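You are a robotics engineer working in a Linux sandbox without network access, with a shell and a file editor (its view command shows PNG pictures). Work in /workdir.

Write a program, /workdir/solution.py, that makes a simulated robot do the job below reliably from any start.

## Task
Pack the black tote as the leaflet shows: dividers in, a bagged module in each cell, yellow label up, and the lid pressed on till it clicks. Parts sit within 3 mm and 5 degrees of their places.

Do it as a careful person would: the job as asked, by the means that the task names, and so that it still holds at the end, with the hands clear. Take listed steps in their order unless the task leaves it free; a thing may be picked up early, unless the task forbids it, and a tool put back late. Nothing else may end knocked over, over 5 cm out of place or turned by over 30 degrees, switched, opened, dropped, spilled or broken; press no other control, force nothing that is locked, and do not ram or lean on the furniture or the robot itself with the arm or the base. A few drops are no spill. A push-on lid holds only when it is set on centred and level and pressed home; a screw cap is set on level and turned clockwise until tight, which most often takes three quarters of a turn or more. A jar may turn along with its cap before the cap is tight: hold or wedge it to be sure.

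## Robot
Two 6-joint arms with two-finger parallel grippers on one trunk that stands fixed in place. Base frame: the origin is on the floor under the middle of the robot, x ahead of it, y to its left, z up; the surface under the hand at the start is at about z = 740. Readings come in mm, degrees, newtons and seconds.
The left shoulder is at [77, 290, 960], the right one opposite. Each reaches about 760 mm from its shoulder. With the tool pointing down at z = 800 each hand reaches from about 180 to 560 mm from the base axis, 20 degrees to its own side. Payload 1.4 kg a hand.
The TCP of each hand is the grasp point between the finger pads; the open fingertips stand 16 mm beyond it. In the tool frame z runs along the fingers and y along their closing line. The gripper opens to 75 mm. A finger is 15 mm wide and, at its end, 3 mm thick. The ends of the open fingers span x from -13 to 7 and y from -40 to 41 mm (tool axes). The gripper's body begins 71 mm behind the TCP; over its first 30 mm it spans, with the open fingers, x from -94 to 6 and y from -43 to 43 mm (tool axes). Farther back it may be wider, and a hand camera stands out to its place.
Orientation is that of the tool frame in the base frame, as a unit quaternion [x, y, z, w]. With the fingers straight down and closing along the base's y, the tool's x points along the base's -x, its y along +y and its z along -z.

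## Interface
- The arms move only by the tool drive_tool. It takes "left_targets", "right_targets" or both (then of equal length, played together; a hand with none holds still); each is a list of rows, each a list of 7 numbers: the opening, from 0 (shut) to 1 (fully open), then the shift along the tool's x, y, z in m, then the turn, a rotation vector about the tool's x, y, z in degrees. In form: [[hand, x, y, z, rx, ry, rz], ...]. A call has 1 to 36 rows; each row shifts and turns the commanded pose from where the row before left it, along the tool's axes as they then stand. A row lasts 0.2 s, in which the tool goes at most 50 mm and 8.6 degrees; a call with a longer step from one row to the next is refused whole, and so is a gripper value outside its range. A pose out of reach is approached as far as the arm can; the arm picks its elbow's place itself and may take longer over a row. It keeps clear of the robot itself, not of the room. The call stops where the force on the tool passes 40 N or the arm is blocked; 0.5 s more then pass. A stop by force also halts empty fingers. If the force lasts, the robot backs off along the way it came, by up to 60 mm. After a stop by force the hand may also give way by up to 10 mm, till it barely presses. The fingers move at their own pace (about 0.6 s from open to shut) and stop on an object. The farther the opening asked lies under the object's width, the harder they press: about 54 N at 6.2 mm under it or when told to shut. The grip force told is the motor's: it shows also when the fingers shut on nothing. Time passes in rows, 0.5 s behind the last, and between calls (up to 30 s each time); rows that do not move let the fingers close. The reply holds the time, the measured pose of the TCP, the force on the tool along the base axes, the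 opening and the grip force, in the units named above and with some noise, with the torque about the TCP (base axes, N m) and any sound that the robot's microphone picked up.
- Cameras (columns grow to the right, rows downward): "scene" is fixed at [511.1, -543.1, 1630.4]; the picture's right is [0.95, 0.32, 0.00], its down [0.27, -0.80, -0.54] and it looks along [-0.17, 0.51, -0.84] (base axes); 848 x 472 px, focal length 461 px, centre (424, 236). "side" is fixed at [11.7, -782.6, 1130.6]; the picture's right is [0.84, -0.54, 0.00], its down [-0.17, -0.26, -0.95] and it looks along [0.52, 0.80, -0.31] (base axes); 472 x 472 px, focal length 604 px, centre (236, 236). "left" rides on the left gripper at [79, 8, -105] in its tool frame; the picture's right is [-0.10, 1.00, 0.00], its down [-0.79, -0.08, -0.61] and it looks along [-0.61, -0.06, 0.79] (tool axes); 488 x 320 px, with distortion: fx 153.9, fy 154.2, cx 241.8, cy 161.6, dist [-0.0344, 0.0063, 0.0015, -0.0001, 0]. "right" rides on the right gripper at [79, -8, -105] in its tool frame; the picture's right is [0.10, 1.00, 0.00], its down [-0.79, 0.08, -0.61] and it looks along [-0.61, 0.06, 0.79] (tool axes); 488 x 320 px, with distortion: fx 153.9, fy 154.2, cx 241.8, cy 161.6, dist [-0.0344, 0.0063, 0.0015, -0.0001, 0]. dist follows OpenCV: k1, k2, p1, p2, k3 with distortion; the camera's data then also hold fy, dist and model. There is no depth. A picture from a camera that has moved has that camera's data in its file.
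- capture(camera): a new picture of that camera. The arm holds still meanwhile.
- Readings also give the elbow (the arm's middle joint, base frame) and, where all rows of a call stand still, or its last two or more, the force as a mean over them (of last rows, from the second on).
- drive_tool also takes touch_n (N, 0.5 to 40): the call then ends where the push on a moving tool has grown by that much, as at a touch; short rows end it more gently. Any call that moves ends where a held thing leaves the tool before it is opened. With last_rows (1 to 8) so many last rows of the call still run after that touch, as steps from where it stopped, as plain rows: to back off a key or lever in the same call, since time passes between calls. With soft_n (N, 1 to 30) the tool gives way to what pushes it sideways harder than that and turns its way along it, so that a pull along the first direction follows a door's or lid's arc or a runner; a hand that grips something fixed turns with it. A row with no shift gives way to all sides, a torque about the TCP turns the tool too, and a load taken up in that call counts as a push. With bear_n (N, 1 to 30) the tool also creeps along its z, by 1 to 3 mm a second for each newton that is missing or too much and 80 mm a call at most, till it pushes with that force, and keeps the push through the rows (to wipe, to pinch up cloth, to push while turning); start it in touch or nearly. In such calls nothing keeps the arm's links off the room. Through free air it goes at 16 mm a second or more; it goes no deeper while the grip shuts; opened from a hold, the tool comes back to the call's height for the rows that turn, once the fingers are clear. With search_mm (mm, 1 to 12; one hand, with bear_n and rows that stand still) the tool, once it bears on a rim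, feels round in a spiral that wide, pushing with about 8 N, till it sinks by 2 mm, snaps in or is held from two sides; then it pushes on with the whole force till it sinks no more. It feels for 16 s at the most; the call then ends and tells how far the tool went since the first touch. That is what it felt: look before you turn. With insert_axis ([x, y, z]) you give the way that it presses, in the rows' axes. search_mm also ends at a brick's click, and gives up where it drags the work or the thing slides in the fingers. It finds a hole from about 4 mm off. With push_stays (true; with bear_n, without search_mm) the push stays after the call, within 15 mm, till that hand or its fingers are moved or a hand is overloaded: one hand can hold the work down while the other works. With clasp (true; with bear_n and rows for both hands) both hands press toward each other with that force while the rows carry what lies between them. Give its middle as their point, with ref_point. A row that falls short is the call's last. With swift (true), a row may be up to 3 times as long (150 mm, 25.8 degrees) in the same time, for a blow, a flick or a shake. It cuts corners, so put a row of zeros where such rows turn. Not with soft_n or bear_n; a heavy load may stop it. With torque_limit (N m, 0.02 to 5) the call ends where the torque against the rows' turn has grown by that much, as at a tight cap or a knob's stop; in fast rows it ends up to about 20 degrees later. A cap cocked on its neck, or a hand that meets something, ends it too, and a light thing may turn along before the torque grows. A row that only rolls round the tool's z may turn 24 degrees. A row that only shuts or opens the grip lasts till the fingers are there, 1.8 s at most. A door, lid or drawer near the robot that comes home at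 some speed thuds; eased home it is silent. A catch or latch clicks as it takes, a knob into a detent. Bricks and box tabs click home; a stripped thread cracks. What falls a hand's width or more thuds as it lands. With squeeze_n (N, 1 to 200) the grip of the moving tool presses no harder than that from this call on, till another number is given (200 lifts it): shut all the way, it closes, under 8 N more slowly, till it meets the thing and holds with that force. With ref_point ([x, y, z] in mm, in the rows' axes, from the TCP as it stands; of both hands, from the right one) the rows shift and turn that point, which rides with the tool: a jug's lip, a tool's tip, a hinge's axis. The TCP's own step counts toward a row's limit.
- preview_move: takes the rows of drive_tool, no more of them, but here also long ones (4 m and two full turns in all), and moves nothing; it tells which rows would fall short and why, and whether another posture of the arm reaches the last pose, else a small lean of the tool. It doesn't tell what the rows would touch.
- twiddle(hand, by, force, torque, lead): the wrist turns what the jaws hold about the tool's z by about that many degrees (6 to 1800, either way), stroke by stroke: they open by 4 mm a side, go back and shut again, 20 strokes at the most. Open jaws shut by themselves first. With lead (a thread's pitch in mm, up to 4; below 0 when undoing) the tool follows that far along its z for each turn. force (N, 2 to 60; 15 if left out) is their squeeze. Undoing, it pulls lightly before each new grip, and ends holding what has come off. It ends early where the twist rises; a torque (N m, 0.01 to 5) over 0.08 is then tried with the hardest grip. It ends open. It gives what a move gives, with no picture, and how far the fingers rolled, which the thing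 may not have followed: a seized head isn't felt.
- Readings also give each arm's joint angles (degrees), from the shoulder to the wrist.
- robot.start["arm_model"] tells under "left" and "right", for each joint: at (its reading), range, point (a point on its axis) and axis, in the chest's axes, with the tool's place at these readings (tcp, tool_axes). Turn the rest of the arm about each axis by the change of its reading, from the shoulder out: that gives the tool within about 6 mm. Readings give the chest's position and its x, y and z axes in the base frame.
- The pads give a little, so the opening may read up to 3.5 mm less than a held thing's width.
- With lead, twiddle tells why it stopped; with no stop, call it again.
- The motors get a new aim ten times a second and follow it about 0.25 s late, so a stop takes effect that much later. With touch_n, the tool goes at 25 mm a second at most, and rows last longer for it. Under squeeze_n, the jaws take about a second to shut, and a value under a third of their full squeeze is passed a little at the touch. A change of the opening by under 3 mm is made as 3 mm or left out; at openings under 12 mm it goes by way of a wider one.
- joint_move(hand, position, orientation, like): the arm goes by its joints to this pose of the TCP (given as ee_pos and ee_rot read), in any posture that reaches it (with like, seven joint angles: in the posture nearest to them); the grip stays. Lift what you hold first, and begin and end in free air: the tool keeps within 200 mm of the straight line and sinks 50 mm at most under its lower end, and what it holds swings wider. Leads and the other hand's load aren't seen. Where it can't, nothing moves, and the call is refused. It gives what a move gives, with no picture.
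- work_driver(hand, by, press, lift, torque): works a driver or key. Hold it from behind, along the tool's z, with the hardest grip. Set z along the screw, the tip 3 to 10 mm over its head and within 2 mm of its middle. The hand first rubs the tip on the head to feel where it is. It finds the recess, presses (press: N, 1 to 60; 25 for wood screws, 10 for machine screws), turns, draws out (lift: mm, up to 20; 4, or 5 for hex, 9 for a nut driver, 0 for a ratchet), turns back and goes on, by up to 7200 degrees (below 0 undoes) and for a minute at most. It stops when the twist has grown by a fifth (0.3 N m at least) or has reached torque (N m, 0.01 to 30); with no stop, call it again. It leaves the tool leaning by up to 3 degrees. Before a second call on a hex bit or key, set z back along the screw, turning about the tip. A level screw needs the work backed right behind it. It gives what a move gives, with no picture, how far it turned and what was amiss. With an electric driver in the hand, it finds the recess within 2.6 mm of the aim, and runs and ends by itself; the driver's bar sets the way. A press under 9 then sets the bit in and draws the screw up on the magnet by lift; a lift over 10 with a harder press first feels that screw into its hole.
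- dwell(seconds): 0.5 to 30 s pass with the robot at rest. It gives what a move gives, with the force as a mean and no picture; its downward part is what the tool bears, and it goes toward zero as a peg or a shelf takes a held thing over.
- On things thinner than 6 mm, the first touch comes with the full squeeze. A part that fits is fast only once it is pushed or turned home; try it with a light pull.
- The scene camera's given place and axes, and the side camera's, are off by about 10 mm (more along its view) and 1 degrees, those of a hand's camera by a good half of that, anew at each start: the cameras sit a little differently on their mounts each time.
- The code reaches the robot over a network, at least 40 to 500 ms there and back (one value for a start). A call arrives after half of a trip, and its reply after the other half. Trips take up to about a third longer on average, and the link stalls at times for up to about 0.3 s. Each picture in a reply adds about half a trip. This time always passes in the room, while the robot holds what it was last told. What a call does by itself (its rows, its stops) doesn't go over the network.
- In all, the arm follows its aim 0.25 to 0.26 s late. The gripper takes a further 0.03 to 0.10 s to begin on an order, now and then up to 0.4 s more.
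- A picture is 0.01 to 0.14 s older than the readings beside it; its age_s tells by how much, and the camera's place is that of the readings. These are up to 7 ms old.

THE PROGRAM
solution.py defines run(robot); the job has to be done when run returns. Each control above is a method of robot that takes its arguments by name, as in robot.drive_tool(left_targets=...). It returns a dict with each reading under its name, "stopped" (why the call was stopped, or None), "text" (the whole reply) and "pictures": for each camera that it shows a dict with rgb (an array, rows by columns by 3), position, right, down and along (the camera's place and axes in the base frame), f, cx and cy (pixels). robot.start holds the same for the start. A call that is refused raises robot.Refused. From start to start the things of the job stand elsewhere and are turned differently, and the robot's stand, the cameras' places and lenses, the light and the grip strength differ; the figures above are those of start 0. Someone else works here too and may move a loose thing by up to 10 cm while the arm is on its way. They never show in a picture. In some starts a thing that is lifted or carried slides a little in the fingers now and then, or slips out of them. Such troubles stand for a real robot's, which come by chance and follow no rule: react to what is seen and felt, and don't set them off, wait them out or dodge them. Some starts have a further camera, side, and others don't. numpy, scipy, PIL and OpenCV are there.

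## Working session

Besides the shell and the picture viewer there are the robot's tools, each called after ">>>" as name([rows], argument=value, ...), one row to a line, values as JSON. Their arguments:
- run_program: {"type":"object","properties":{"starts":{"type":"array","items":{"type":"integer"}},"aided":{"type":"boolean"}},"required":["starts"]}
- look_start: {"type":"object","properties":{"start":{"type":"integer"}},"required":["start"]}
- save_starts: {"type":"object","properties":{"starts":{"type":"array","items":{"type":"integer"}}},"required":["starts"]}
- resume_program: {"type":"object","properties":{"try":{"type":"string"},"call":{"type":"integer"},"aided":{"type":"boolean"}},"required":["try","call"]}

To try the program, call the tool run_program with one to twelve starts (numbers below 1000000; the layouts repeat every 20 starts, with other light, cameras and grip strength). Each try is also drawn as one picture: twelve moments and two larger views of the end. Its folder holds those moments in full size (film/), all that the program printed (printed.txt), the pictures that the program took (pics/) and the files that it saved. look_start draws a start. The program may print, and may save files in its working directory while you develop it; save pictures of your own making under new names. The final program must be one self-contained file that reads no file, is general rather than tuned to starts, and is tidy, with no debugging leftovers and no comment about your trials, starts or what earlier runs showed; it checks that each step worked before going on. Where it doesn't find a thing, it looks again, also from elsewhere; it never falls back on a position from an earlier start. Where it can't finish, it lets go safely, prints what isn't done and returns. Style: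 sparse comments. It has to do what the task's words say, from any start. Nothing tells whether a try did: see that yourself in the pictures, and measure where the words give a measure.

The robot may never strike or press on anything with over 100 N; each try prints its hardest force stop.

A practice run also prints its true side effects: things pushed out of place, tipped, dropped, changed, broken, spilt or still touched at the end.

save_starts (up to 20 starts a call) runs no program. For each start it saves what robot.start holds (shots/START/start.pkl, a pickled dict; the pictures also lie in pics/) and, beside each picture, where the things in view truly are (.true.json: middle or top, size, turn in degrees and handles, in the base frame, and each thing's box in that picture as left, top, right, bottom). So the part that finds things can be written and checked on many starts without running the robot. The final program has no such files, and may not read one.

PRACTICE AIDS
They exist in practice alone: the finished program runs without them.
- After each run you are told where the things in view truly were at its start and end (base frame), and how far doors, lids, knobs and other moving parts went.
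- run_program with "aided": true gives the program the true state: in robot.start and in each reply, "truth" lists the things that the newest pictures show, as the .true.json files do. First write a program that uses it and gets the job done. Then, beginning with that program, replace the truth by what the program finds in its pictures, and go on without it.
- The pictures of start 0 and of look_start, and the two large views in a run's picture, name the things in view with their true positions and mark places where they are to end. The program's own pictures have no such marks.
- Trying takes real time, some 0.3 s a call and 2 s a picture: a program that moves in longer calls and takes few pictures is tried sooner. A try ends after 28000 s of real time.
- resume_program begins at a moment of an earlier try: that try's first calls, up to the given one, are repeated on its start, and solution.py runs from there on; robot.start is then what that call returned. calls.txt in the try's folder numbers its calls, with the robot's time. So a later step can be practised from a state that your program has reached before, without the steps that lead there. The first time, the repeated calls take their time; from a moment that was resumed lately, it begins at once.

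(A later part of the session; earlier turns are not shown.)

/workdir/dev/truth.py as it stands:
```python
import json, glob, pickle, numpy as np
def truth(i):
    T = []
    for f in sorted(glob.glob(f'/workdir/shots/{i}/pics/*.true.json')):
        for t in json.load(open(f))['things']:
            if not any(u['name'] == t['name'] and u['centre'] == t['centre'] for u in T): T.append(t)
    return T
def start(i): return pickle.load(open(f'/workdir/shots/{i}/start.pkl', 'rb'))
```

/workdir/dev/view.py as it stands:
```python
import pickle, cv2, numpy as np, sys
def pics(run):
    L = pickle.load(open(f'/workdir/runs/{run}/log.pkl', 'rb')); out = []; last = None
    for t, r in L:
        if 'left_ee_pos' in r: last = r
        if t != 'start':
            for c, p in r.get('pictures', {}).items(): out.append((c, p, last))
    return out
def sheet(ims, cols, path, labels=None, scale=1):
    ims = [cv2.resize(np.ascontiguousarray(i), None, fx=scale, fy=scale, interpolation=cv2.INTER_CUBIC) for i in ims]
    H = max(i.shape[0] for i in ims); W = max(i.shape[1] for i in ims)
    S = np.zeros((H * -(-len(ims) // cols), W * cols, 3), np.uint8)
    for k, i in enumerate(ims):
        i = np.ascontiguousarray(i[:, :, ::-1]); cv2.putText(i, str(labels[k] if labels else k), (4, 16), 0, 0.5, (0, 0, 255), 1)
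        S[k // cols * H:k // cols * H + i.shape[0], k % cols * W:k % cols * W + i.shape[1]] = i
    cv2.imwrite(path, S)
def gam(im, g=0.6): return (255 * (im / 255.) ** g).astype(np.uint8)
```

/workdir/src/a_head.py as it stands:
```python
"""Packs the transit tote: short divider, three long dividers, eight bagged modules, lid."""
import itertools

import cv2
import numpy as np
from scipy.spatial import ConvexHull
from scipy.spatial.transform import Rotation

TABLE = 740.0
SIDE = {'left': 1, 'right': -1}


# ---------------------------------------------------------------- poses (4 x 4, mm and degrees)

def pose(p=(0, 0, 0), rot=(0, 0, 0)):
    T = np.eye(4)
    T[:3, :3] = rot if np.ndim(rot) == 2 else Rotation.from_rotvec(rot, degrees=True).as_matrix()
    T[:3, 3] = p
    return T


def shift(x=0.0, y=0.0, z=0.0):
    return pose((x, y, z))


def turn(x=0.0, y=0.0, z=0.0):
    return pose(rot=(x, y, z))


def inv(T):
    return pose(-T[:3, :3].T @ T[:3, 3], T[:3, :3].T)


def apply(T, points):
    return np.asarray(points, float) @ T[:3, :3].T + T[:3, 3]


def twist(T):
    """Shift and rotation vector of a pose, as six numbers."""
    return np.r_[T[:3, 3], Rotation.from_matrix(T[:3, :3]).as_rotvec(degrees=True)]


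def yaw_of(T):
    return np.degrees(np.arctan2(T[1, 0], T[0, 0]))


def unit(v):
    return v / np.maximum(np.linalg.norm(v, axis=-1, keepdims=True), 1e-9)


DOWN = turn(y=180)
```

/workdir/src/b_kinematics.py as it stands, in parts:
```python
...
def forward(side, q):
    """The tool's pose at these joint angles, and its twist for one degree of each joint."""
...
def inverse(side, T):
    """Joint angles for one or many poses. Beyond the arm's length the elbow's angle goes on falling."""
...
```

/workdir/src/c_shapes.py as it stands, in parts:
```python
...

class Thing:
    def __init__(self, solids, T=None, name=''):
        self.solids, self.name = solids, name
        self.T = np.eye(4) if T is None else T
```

```bash
cd /workdir && python3 - <<'E'
s=open('src/c_shapes.py').read()
s=s[:s.index('class Thing:')]+'''class Thing:
    """Solids at a place: in the room, or in the tool's frame while a carrier holds them."""

    def __init__(self, name='', solids=(), place=np.eye(4), carrier=None):
        self.name, self.solids, self.place, self.carrier = name, solids, place, carrier

    @property
    def T(self):
        return self.place if self.carrier is None else self.carrier.tool @ self.place

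    def nudge(self, step):
        self.place = self.place @ pose(step[:3], step[3:])
'''
open('src/c_shapes.py','w').write(s)
E
cat > src/f_arm.py <<'E'


# ---------------------------------------------------------------- arms

class Offsets:
    """What the joints truly have beyond their readings."""

    def __init__(self):
        self.place = np.zeros(6)

    def nudge(self, step):
        self.place = self.place + step


class Arm:
    """Moves a tool to true poses, by way of what has been learnt of its readings' errors."""

    SAG = np.array([2.0, 2.0, 2.0, 0.6, 0.6, 0.6])
    PLAY = np.array([0.4, 0.4, 0.3, 0.08, 0.08, 0.08])

    def __init__(self, robot, hand, belief):
        self.robot, self.hand, self.side, self.belief = robot, hand, SIDE[hand], belief
        self.offsets, self.sag, self.camera = Offsets(), Thing(), Thing(carrier=self)
        self.fingers = Thing('fingers', carrier=self)
        self.opening, self.held = 1.0, None
        belief.add(self.offsets, np.full(6, 1.8))
        belief.add(self.sag, self.SAG)
        belief.add(self.camera, [4, 4, 4, 0.6, 0.6, 0.6])
        belief.add(self.fingers, np.zeros(6))
        self.q = self.angles(robot.start)
        self.note(robot.start)
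        self.mount = self.camera.place = inv(self.read) @ camera_pose(robot.start['pictures'][hand])

    def angles(self, reply):
        return np.delete(reply[self.hand + '_joint angles'], 2)

    def note(self, reply):
        self.reply = reply
        self.read = pose(reply[self.hand + '_ee_pos'], Rotation.from_quat(reply[self.hand + '_ee_rot']).as_matrix())
        self.gap = reply[self.hand + '_finger_gap']
        self.force = np.array(reply[self.hand + '_force'])
        travel = np.linalg.norm(self.angles(reply) - self.q)
        self.q = self.angles(reply)
        if travel > 0.15:
            kept = np.exp(-travel / 120)
            self.sag.place = pose(*(kept * twist(self.sag.place)).reshape(2, 3))
            self.belief.fade(self.sag, kept, np.hypot(self.SAG * np.sqrt(1 - kept ** 2), self.PLAY))
        self.model = self.read @ inv(forward(self.side, self.q)[0])
        self.solved = None

    @property
    def tool(self):
        if self.solved is not self.offsets.place:
            self.solved = self.offsets.place
            self.chain, self.jacobian = forward(self.side, self.q + self.solved)
        return self.model @ self.chain @ self.sag.place

    def joints_for(self, T):
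        return inverse(self.side, T @ inv(self.sag.place)) - self.offsets.place

    def margin(self, T):
        """Degrees left to the nearest joint limit at one or many poses."""
        q = self.joints_for(T)
        return np.minimum(q - LOW, HIGH - q).min(-1)

    def reading_for(self, T):
        return self.model @ forward(self.side, self.joints_for(T))[0]

    def drive(self, poses, **options):
        """Plays these readings as rows. Tells why the arm stopped early, if it did."""
        steps = [twist(inv(a) @ b) for a, b in zip([self.read, *poses], poses)]
        rows = [[float(v) for v in (self.opening, *step[:3] / 1000, *step[3:])] for step in steps]
        for first in range(0, len(rows), 36):
            self.note(self.robot.drive_tool(**{self.hand + '_targets': rows[first:first + 36]}, **options))
            if self.reply['stopped']:
                return self.reply['stopped']
        return None

    def path(self, goals, step):
        """Straight lines for the grasp point, while the wrist turns as its joints allow."""
        poses = [self.read]
        for goal in goals:
            start, end = poses[-1], self.reading_for(goal)
            q0, q1 = inverse(self.side, start), self.joints_for(goal)
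            a, b = forward(self.side, q0)[0], forward(self.side, q1)[0]
            count = 1
            while True:
                line = []
                for s in np.arange(1, count + 1) / count:
                    slip = (1 - s) * twist(inv(a) @ start)[3:] + s * twist(inv(b) @ end)[3:]
                    T = forward(self.side, q0 + s * (q1 - q0))[0] @ turn(*slip)
                    line.append(pose((1 - s) * start[:3, 3] + s * end[:3, 3], T[:3, :3]))
                moves = np.array([twist(inv(u) @ v) for u, v in zip([start, *line], line)])
                excess = (np.linalg.norm(moves.reshape(-1, 2, 3), axis=2) / [step, min(8, step / 3)]).max()
                if excess <= 1:
                    break
                count = int(count * excess) + 1
            poses += line
        return poses[1:]

    def go(self, *goals, step=40, **options):
        return self.drive(self.path(goals, step), **options)

    def settle(self, goal, within=0.7, tries=4):
        """Takes out what friction has left of the way to a pose."""
        for _ in range(tries):
            miss = twist(inv(self.tool) @ goal)
            if np.linalg.norm(miss[:3]) + 1.5 * np.linalg.norm(miss[3:]) < 1.5 * within or self.go(goal, step=20):
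                break

    def grip(self, gap, **options):
        self.opening = gap / 75
        self.drive([self.read] * 2, **options)
E
cat > src/e_belief.py <<'E'


# ---------------------------------------------------------------- estimation

class Belief:
    """One covariance over all that is estimated: six numbers for each member, along its own axes."""

    def __init__(self):
        self.members, self.cov = [], np.zeros((0, 0))

    def columns(self, *members):
        return np.concatenate([6 * self.members.index(member) + np.arange(6) for member in members])

    def add(self, member, sigma):
        if member not in self.members:
            self.members.append(member)
            self.cov = np.pad(self.cov, (0, 6))
        self.fade(member, 0.0, sigma)

    def drop(self, member):
        own = self.columns(member)
        self.cov = np.delete(np.delete(self.cov, own, 0), own, 1)
        self.members.remove(member)

    def fade(self, member, kept, sigma):
        own = self.columns(member)
        self.cov[own] *= kept
        self.cov[:, own] *= kept
        self.cov[own, own] += np.square(sigma)

    def save(self):
        return list(self.members), [member.place for member in self.members], self.cov.copy()

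    def restore(self, saved):
        self.members, self.cov = list(saved[0]), saved[2].copy()
        for member, place in zip(*saved[:2]):
            member.place = place
E
cat >> src/a_head.py <<'E'


def camera_pose(picture):
    axes = np.array([picture['right'], picture['down'], picture['along']]).T
    return pose(picture['position'], Rotation.from_matrix(axes).as_matrix())
E
cat > dev/rec.py <<'E'


class Recorder:
    def __init__(self, robot):
        self.robot, self.start, self.Refused = robot, robot.start, robot.Refused
        self.log = [('start', robot.start)]

    def __getattr__(self, name):
        def call(**kw):
            reply = getattr(self.robot, name)(**kw)
            self.log.append(((name, kw), reply))
            return reply
        return call

    def save(self):
        import pickle
        pickle.dump(self.log, open('log.pkl', 'wb'))
E
cat > dev/m_collect.py <<'E'


def run(robot):
    robot = Recorder(robot); belief = Belief()
    arms = [Arm(robot, h, belief) for h in SIDE]
    def go(a, p, yaw, th, gap=None):
        T = shift(*p) @ turn(z=yaw) @ turn(y=-th) @ DOWN
        if a.margin(T) < 0: print('skip', p, a.joints_for(T).round()); return
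        a.go(T); e = twist(inv(a.tool) @ T); a.settle(T)
        if np.abs(e).max() > 6: print(p, e.round(1), twist(inv(a.tool) @ T).round(1))
        if gap is not None: a.grip(gap)
        robot.capture(camera=a.hand)
    for a in arms: a.go(shift(220, 400 * a.side, 980) @ DOWN)
    for a in arms:
        s = a.side
        go(a, (330, 170 * s, 1020), 0, 10)
        go(a, (300, 170 * s, 1000), 0, -10)
        go(a, (400, 330 * s, 1010), 0, 22)
        go(a, (380, 30 * s, 960), -90 * s, -10)
        for g in (0, 12, 30, 52, 75): go(a, (215, 430 * s, 830), 0, -22, g)
        go(a, (220, 400 * s, 980), 0, 0)
    robot.save()
E
cat > build.sh <<'E'
#!/bin/bash
cd /workdir; cat src/*.py > solution.py
if [ -n "$1" ]; then cat dev/rec.py "$@" >> solution.py; fi
python3 -c "import solution"
E
chmod +x build.sh; ./build.sh dev/m_collect.py
```

```text
(no output)
```

>>> run_program(starts=[17,19,12,5], aided=true)

```text
start 17: the program ran to its end; ended at 64 s after 78 calls; force stops 0; side effects: none; picture: runs/006_start17/film.png
truly, at the start (base frame, mm): short divider middle [488.0, 210.0, 772.0], turned -82.0 degrees; long divider middle [527.0, 216.0, 772.0], turned -82.0 degrees; long divider middle [562.0, 221.0, 772.0], turned -82.0 degrees; long divider middle [598.0, 227.0, 772.0], turned -82.0 degrees; bagged module middle [482.0, -366.0, 774.0], turned -79.0 degrees; bagged module middle [535.0, -356.0, 774.0], turned -79.0 degrees; bagged module middle [588.0, -346.0, 774.0], turned -79.0 degrees; bagged module middle [641.0, -336.0, 774.0], turned -79.0 degrees; bagged module middle [501.0, -468.0, 774.0], turned -79.0 degrees; bagged module middle [554.0, -458.0, 774.0], turned -79.0 degrees; bagged module middle [608.0,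 -448.0, 774.0], turned -79.0 degrees; bagged module middle [661.0, -438.0, 774.0], turned -79.0 degrees; blue lid middle [396.0, -69.0, 758.0], turned -83.0 degrees; scrap tray middle [495.0, 600.0, 754.0], turned -93.0 degrees; divider holder middle [543.0, 219.0, 751.0], turned -82.0 degrees; bag holder middle [571.0, -402.0, 747.0], turned -79.0 degrees
truly, at the end (base frame, mm): short divider middle [488.0, 210.0, 772.0], turned -82.0 degrees; long divider middle [527.0, 216.0, 772.0], turned -82.0 degrees; long divider middle [562.0, 221.0, 772.0], turned -82.0 degrees; long divider middle [598.0, 227.0, 772.0], turned -82.0 degrees; bagged module middle [482.0, -366.0, 774.0], turned -79.0 degrees; bagged module middle [535.0, -356.0, 774.0], turned -79.0 degrees; bagged module middle [588.0, -346.0, 774.0], turned -79.0 degrees; bagged module middle [641.0, -336.0, 774.0], turned -79.0 degrees; bagged module middle [501.0, -468.0, 774.0], turned -79.0 degrees; bagged module middle [554.0, -458.0, 774.0], turned -79.0 degrees; bagged module middle [608.0, -448.0, 774.0], turned -79.0 degrees; bagged module middle [661.0, -438.0, 774.0], turned -79.0 degrees; blue lid middle [396.0, -69.0, 758.0], turned -83.0 degrees; scrap tray middle [495.0, 600.0, 754.0], turned -93.0 degrees; bag holder middle [571.0, -402.0, 747.0], turned -79.0 degrees; divider holder middle [543.0, 219.0, 751.0], turned -82.0 degrees
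skip (300, 170, 1000) [23. 17. 83. 89. 86. 22.]
skip (380, 30, 960) [ 47.  56.  28. 103.  97. -43.]
skip (300, -170, 1000) [23. 17. 83. 89. 86. 22.]
skip (380, -30, 960) [ 47.  56.  28. 103.  97. -43.]

start 19: the program ran to its end; ended at 67 s after 78 calls; force stops 0; side effects: none; picture: runs/006_start19/film.png
truly, at the start (base frame, mm): short divider middle [269.0, 283.0, 772.0], turned -89.0 degrees; long divider middle [308.0, 284.0, 772.0], turned -89.0 degrees; long divider middle [344.0, 284.0, 772.0], turned -89.0 degrees; long divider middle [380.0, 285.0, 772.0], turned -89.0 degrees; bagged module middle [346.0, -124.0, 774.0], turned -120.0 degrees; bagged module middle [393.0, -151.0, 774.0], turned -120.0 degrees; bagged module middle [439.0, -178.0, 774.0], turned -120.0 degrees; bagged module middle [486.0, -205.0, 774.0], turned -120.0 degrees; bagged module middle [294.0, -214.0, 774.0], turned -120.0 degrees; bagged module middle [341.0, -241.0, 774.0], turned -120.0 degrees; bagged module middle [388.0, -268.0, 774.0], turned -120.0 degrees; bagged module middle [434.0, -295.0, 774.0], turned -120.0 degrees; blue lid middle [283.0, 61.0, 758.0], turned -89.0 degrees; divider holder middle [325.0, 284.0, 751.0], turned -89.0 degrees; bag holder middle [390.0, -210.0, 747.0], turned -120.0 degrees; black tote middle [480.0, 80.0, 777.0], turned -90.0 degrees
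truly, at the end (base frame, mm): short divider middle [269.0, 283.0, 772.0], turned -89.0 degrees; long divider middle [308.0, 284.0, 772.0], turned -89.0 degrees; long divider middle [344.0, 284.0, 772.0], turned -89.0 degrees; long divider middle [380.0, 285.0, 772.0], turned -89.0 degrees; bagged module middle [346.0, -124.0, 774.0], turned -120.0 degrees; bagged module middle [393.0, -151.0, 774.0], turned -120.0 degrees; bagged module middle [439.0, -178.0, 774.0], turned -120.0 degrees; bagged module middle [486.0, -205.0, 774.0], turned -120.0 degrees; bagged module middle [294.0, -214.0, 774.0], turned -120.0 degrees; bagged module middle [341.0, -241.0, 774.0], turned -120.0 degrees; bagged module middle [388.0, -268.0, 774.0], turned -120.0 degrees; bagged module middle [434.0, -295.0, 774.0], turned -120.0 degrees; blue lid middle [283.0, 61.0, 758.0], turned -89.0 degrees; divider holder middle [325.0, 284.0, 751.0], turned -89.0 degrees; bag holder middle [390.0, -210.0, 747.0], turned -120.0 degrees
truly, parts that move: bottom right spares cabinet drawer slides from 0 (shut) to 125 (open) mm: 0 at the start, 0 to 0 on the way, 0 at the end
skip (300, 170, 1000) [23. 17. 83. 89. 86. 22.]
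skip (380, 30, 960) [ 47.  56.  28. 103.  97. -43.]
skip (300, -170, 1000) [23. 17. 83. 89. 86. 22.]
skip (380, -30, 960) [ 47.  56.  28. 103.  97. -43.]

start 12: the program ran to its end; ended at 72 s after 80 calls; force stops 0; side effects: none; picture: runs/006_start12/film.png
truly, at the start (base frame, mm): short divider middle [374.0, 405.0, 772.0], turned -128.0 degrees; long divider middle [405.0, 381.0, 772.0], turned -128.0 degrees; long divider middle [434.0, 359.0, 772.0], turned -128.0 degrees; long divider middle [462.0, 337.0, 772.0], turned -128.0 degrees; bagged module middle [315.0, -217.0, 774.0], turned -71.0 degrees; bagged module middle [366.0, -200.0, 774.0], turned -71.0 degrees; bagged module middle [417.0, -183.0, 774.0], turned -71.0 degrees; bagged module middle [468.0, -165.0, 774.0], turned -71.0 degrees; bagged module middle [348.0, -316.0, 774.0], turned -71.0 degrees; bagged module middle [399.0, -299.0, 774.0], turned -71.0 degrees; bagged module middle [450.0, -281.0, 774.0], turned -71.0 degrees; bagged module middle [501.0, -264.0, 774.0], turned -71.0 degrees; blue lid middle [246.0, 144.0, 758.0], turned -82.0 degrees; black tote middle [430.0, 80.0, 777.0], turned -90.0 degrees; divider holder middle [419.0, 371.0, 751.0], turned -128.0 degrees; bag holder middle [408.0, -241.0, 747.0], turned -71.0 degrees
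truly, at the end (base frame, mm): short divider middle [374.0, 405.0, 772.0], turned -128.0 degrees; long divider middle [405.0, 381.0, 772.0], turned -128.0 degrees; long divider middle [434.0, 359.0, 772.0], turned -128.0 degrees; long divider middle [462.0, 337.0, 772.0], turned -128.0 degrees; bagged module middle [315.0, -217.0, 774.0], turned -71.0 degrees; bagged module middle [366.0, -200.0, 774.0], turned -71.0 degrees; bagged module middle [417.0, -183.0, 774.0], turned -71.0 degrees; bagged module middle [468.0, -165.0, 774.0], turned -71.0 degrees; bagged module middle [348.0, -316.0, 774.0], turned -71.0 degrees; bagged module middle [399.0, -299.0, 774.0], turned -71.0 degrees; bagged module middle [450.0, -281.0, 774.0], turned -71.0 degrees; bagged module middle [501.0, -264.0, 774.0], turned -71.0 degrees; blue lid middle [246.0, 144.0, 758.0], turned -82.0 degrees; divider holder middle [419.0, 371.0, 751.0], turned -128.0 degrees; bag holder middle [408.0, -241.0, 747.0], turned -71.0 degrees; black tote middle [430.0, 80.0, 777.0], turned -90.0 degrees
truly, parts that move: bottom right spares cabinet drawer slides from 0 (shut) to 125 (open) mm: 0 at the start, 0 to 0 on the way, 0 at the end
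skip (300, 170, 1000) [23. 17. 83. 89. 86. 22.]
skip (380, 30, 960) [ 47.  56.  28. 103.  97. -43.]
skip (300, -170, 1000) [23. 17. 83. 89. 86. 22.]
skip (380, -30, 960) [ 47.  56.  28. 103.  97. -43.]

start 5: the program ran to its end; ended at 57 s after 69 calls; force stops 0; side effects: none; picture: runs/006_start5/film.png
truly, at the start (base frame, mm): short divider middle [348.0, 100.0, 772.0], turned -75.0 degrees; long divider middle [385.0, 110.0, 772.0], turned -75.0 degrees; long divider middle [420.0, 119.0, 772.0], turned -75.0 degrees; long divider middle [455.0, 128.0, 772.0], turned -75.0 degrees; bagged module middle [347.0, -375.0, 774.0], turned -75.0 degrees; bagged module middle [399.0, -361.0, 774.0], turned -75.0 degrees; bagged module middle [451.0, -347.0, 774.0], turned -75.0 degrees; bagged module middle [503.0, -332.0, 774.0], turned -75.0 degrees; bagged module middle [374.0, -476.0, 774.0], turned -75.0 degrees; bagged module middle [426.0, -461.0, 774.0], turned -75.0 degrees; bagged module middle [479.0, -447.0, 774.0], turned -75.0 degrees; bagged module middle [531.0, -433.0, 774.0], turned -75.0 degrees; blue lid middle [298.0, -147.0, 758.0], turned 81.0 degrees; scrap tray middle [395.0, 550.0, 754.0], turned -93.0 degrees; divider holder middle [402.0, 114.0, 751.0], turned -75.0 degrees; bag holder middle [439.0, -404.0, 747.0], turned -75.0 degrees
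truly, at the end (base frame, mm): short divider middle [348.0, 100.0, 772.0], turned -75.0 degrees; long divider middle [385.0, 110.0, 772.0], turned -75.0 degrees; long divider middle [420.0, 119.0, 772.0], turned -75.0 degrees; long divider middle [455.0, 128.0, 772.0], turned -75.0 degrees; bagged module middle [347.0, -375.0, 774.0], turned -75.0 degrees; bagged module middle [399.0, -361.0, 774.0], turned -75.0 degrees; bagged module middle [451.0, -347.0, 774.0], turned -75.0 degrees; bagged module middle [503.0, -332.0, 774.0], turned -75.0 degrees; bagged module middle [374.0, -476.0, 774.0], turned -75.0 degrees; bagged module middle [426.0, -461.0, 774.0], turned -75.0 degrees; bagged module middle [479.0, -447.0, 774.0], turned -75.0 degrees; bagged module middle [531.0, -433.0, 774.0], turned -75.0 degrees; blue lid middle [298.0, -147.0, 758.0], turned 81.0 degrees; bag holder middle [439.0, -404.0, 747.0], turned -75.0 degrees; scrap tray middle [395.0, 550.0, 754.0], turned -93.0 degrees; divider holder middle [402.0, 114.0, 751.0], turned -75.0 degrees
skip (300, 170, 1000) [23. 17. 83. 89. 86. 22.]
skip (380, 30, 960) [ 47.  56.  28. 103.  97. -43.]
skip (300, -170, 1000) [23. 17. 83. 89. 86. 22.]
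skip (380, -30, 960) [ 47.  56.  28. 103.  97. -43.]
```

```bash
cd /workdir && cat > tmp/t6.py <<'E'
exec(open('/workdir/dev/lib.py').read())
ims=[];lab=[]
for run in ('006_start17','006_start19'):
    P=pics(run)
    for k in (0,1,2,4,8,9,10,13):
        c,p,l=P[k]
        ims.append(gam(p['rgb'],0.7)); lab.append(f"{run[-2:]} {k} {c} {l[c+'_finger_gap']}")
sheet(ims,4,'/workdir/tmp/z.png',lab,1)
E
python3 tmp/t6.py
```

```text
(no output)
```

View /workdir/tmp/z.png

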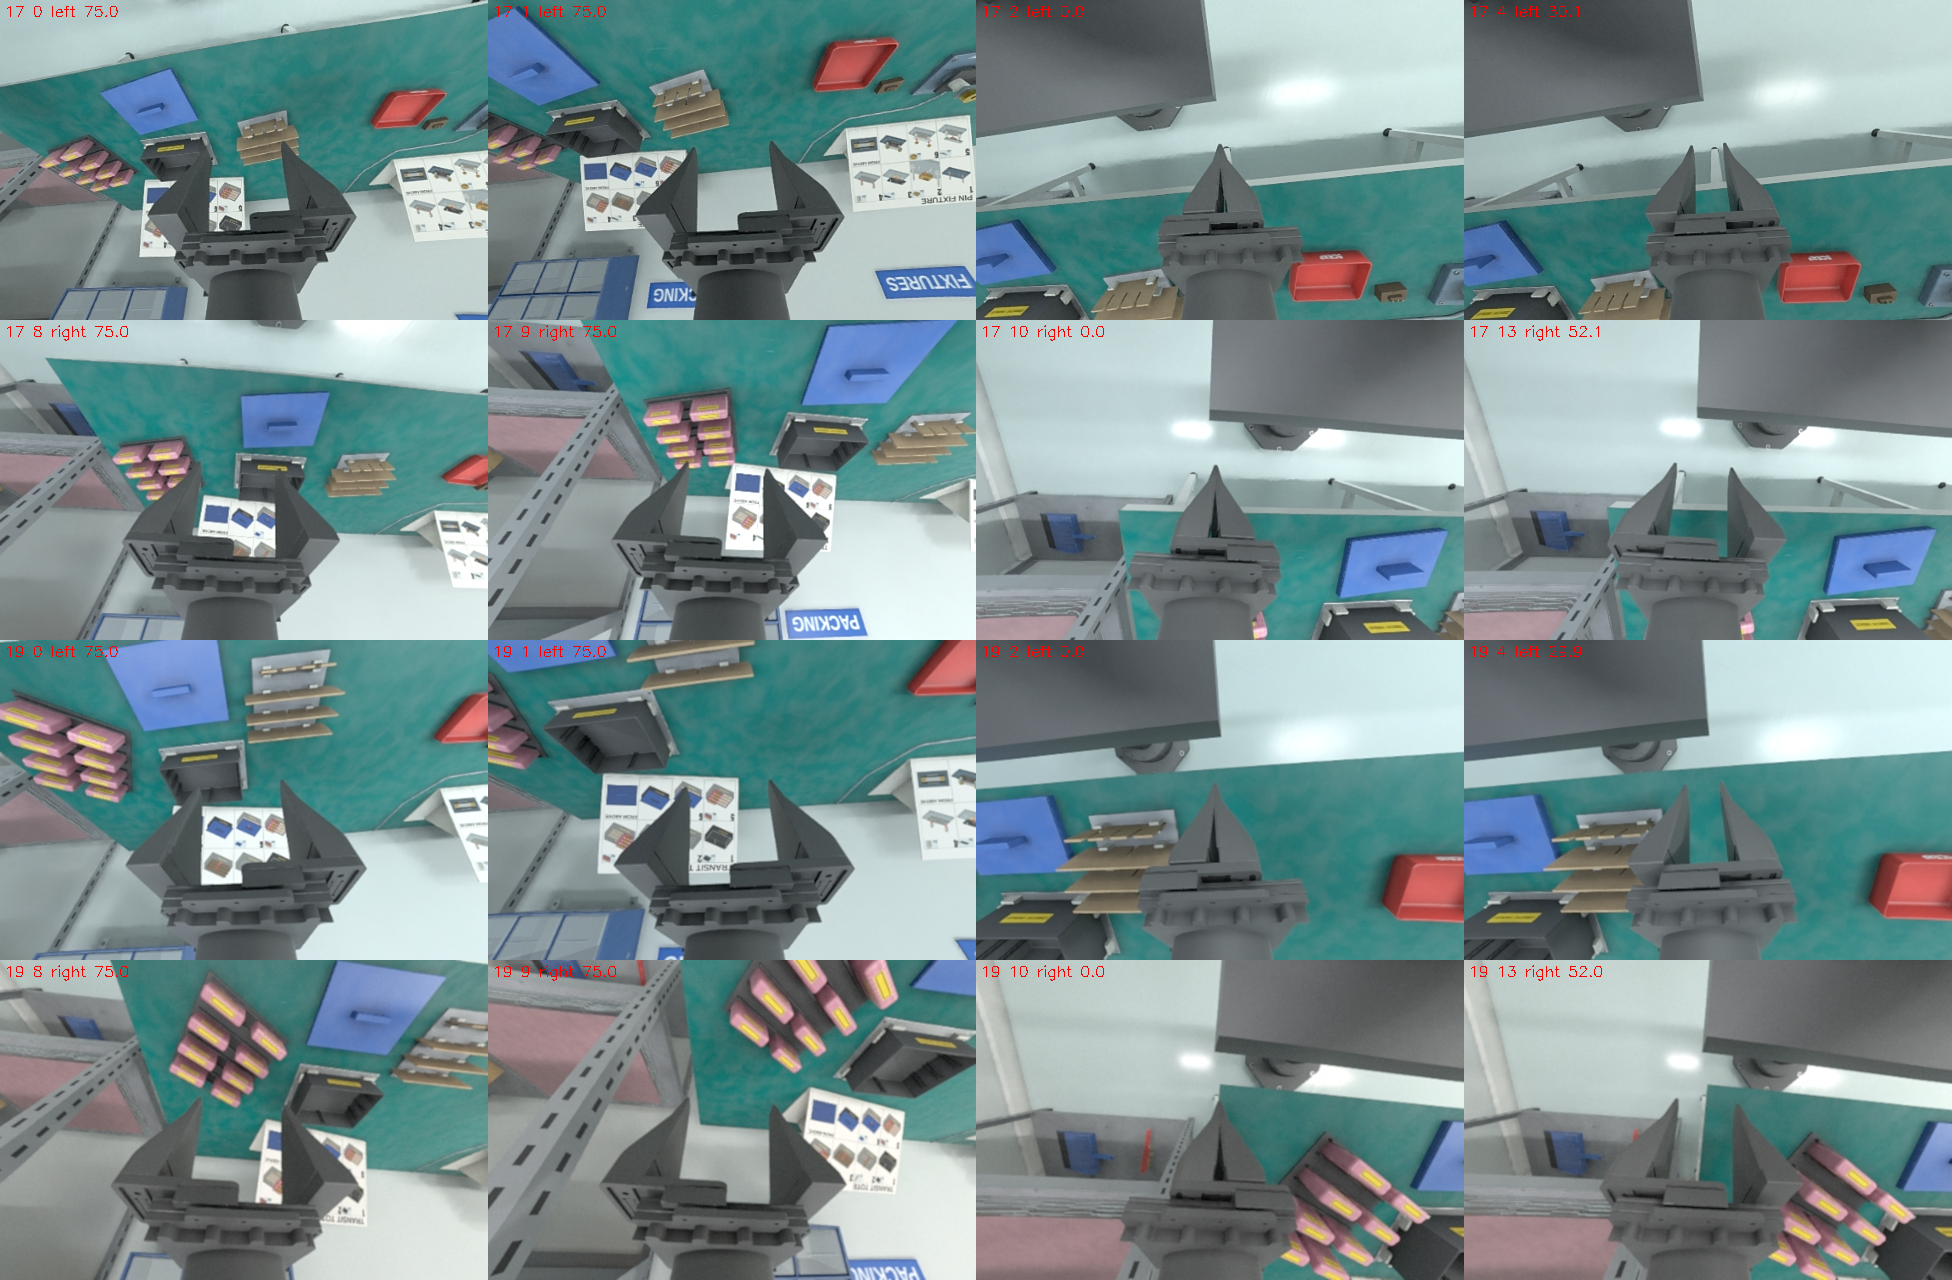

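```bash
cd /workdir && cat > tmp/t6.py <<'E'
exec(open('/workdir/dev/lib.py').read())
ims=[];lab=[]
for run,k in (('006_start17',1),('006_start17',10),('006_start19',9),('006_start19',4)):
    c,p,l=pics(run)[k]
    ims.append(gam(p['rgb'][125:285,120:380],0.55)); lab.append(f"{run[-2:]} {k} {c} {l[c+'_finger_gap']}")
sheet(ims,2,'/workdir/tmp/z.png',lab,3.6)
E
python3 tmp/t6.py
```

```text
(no output)
```

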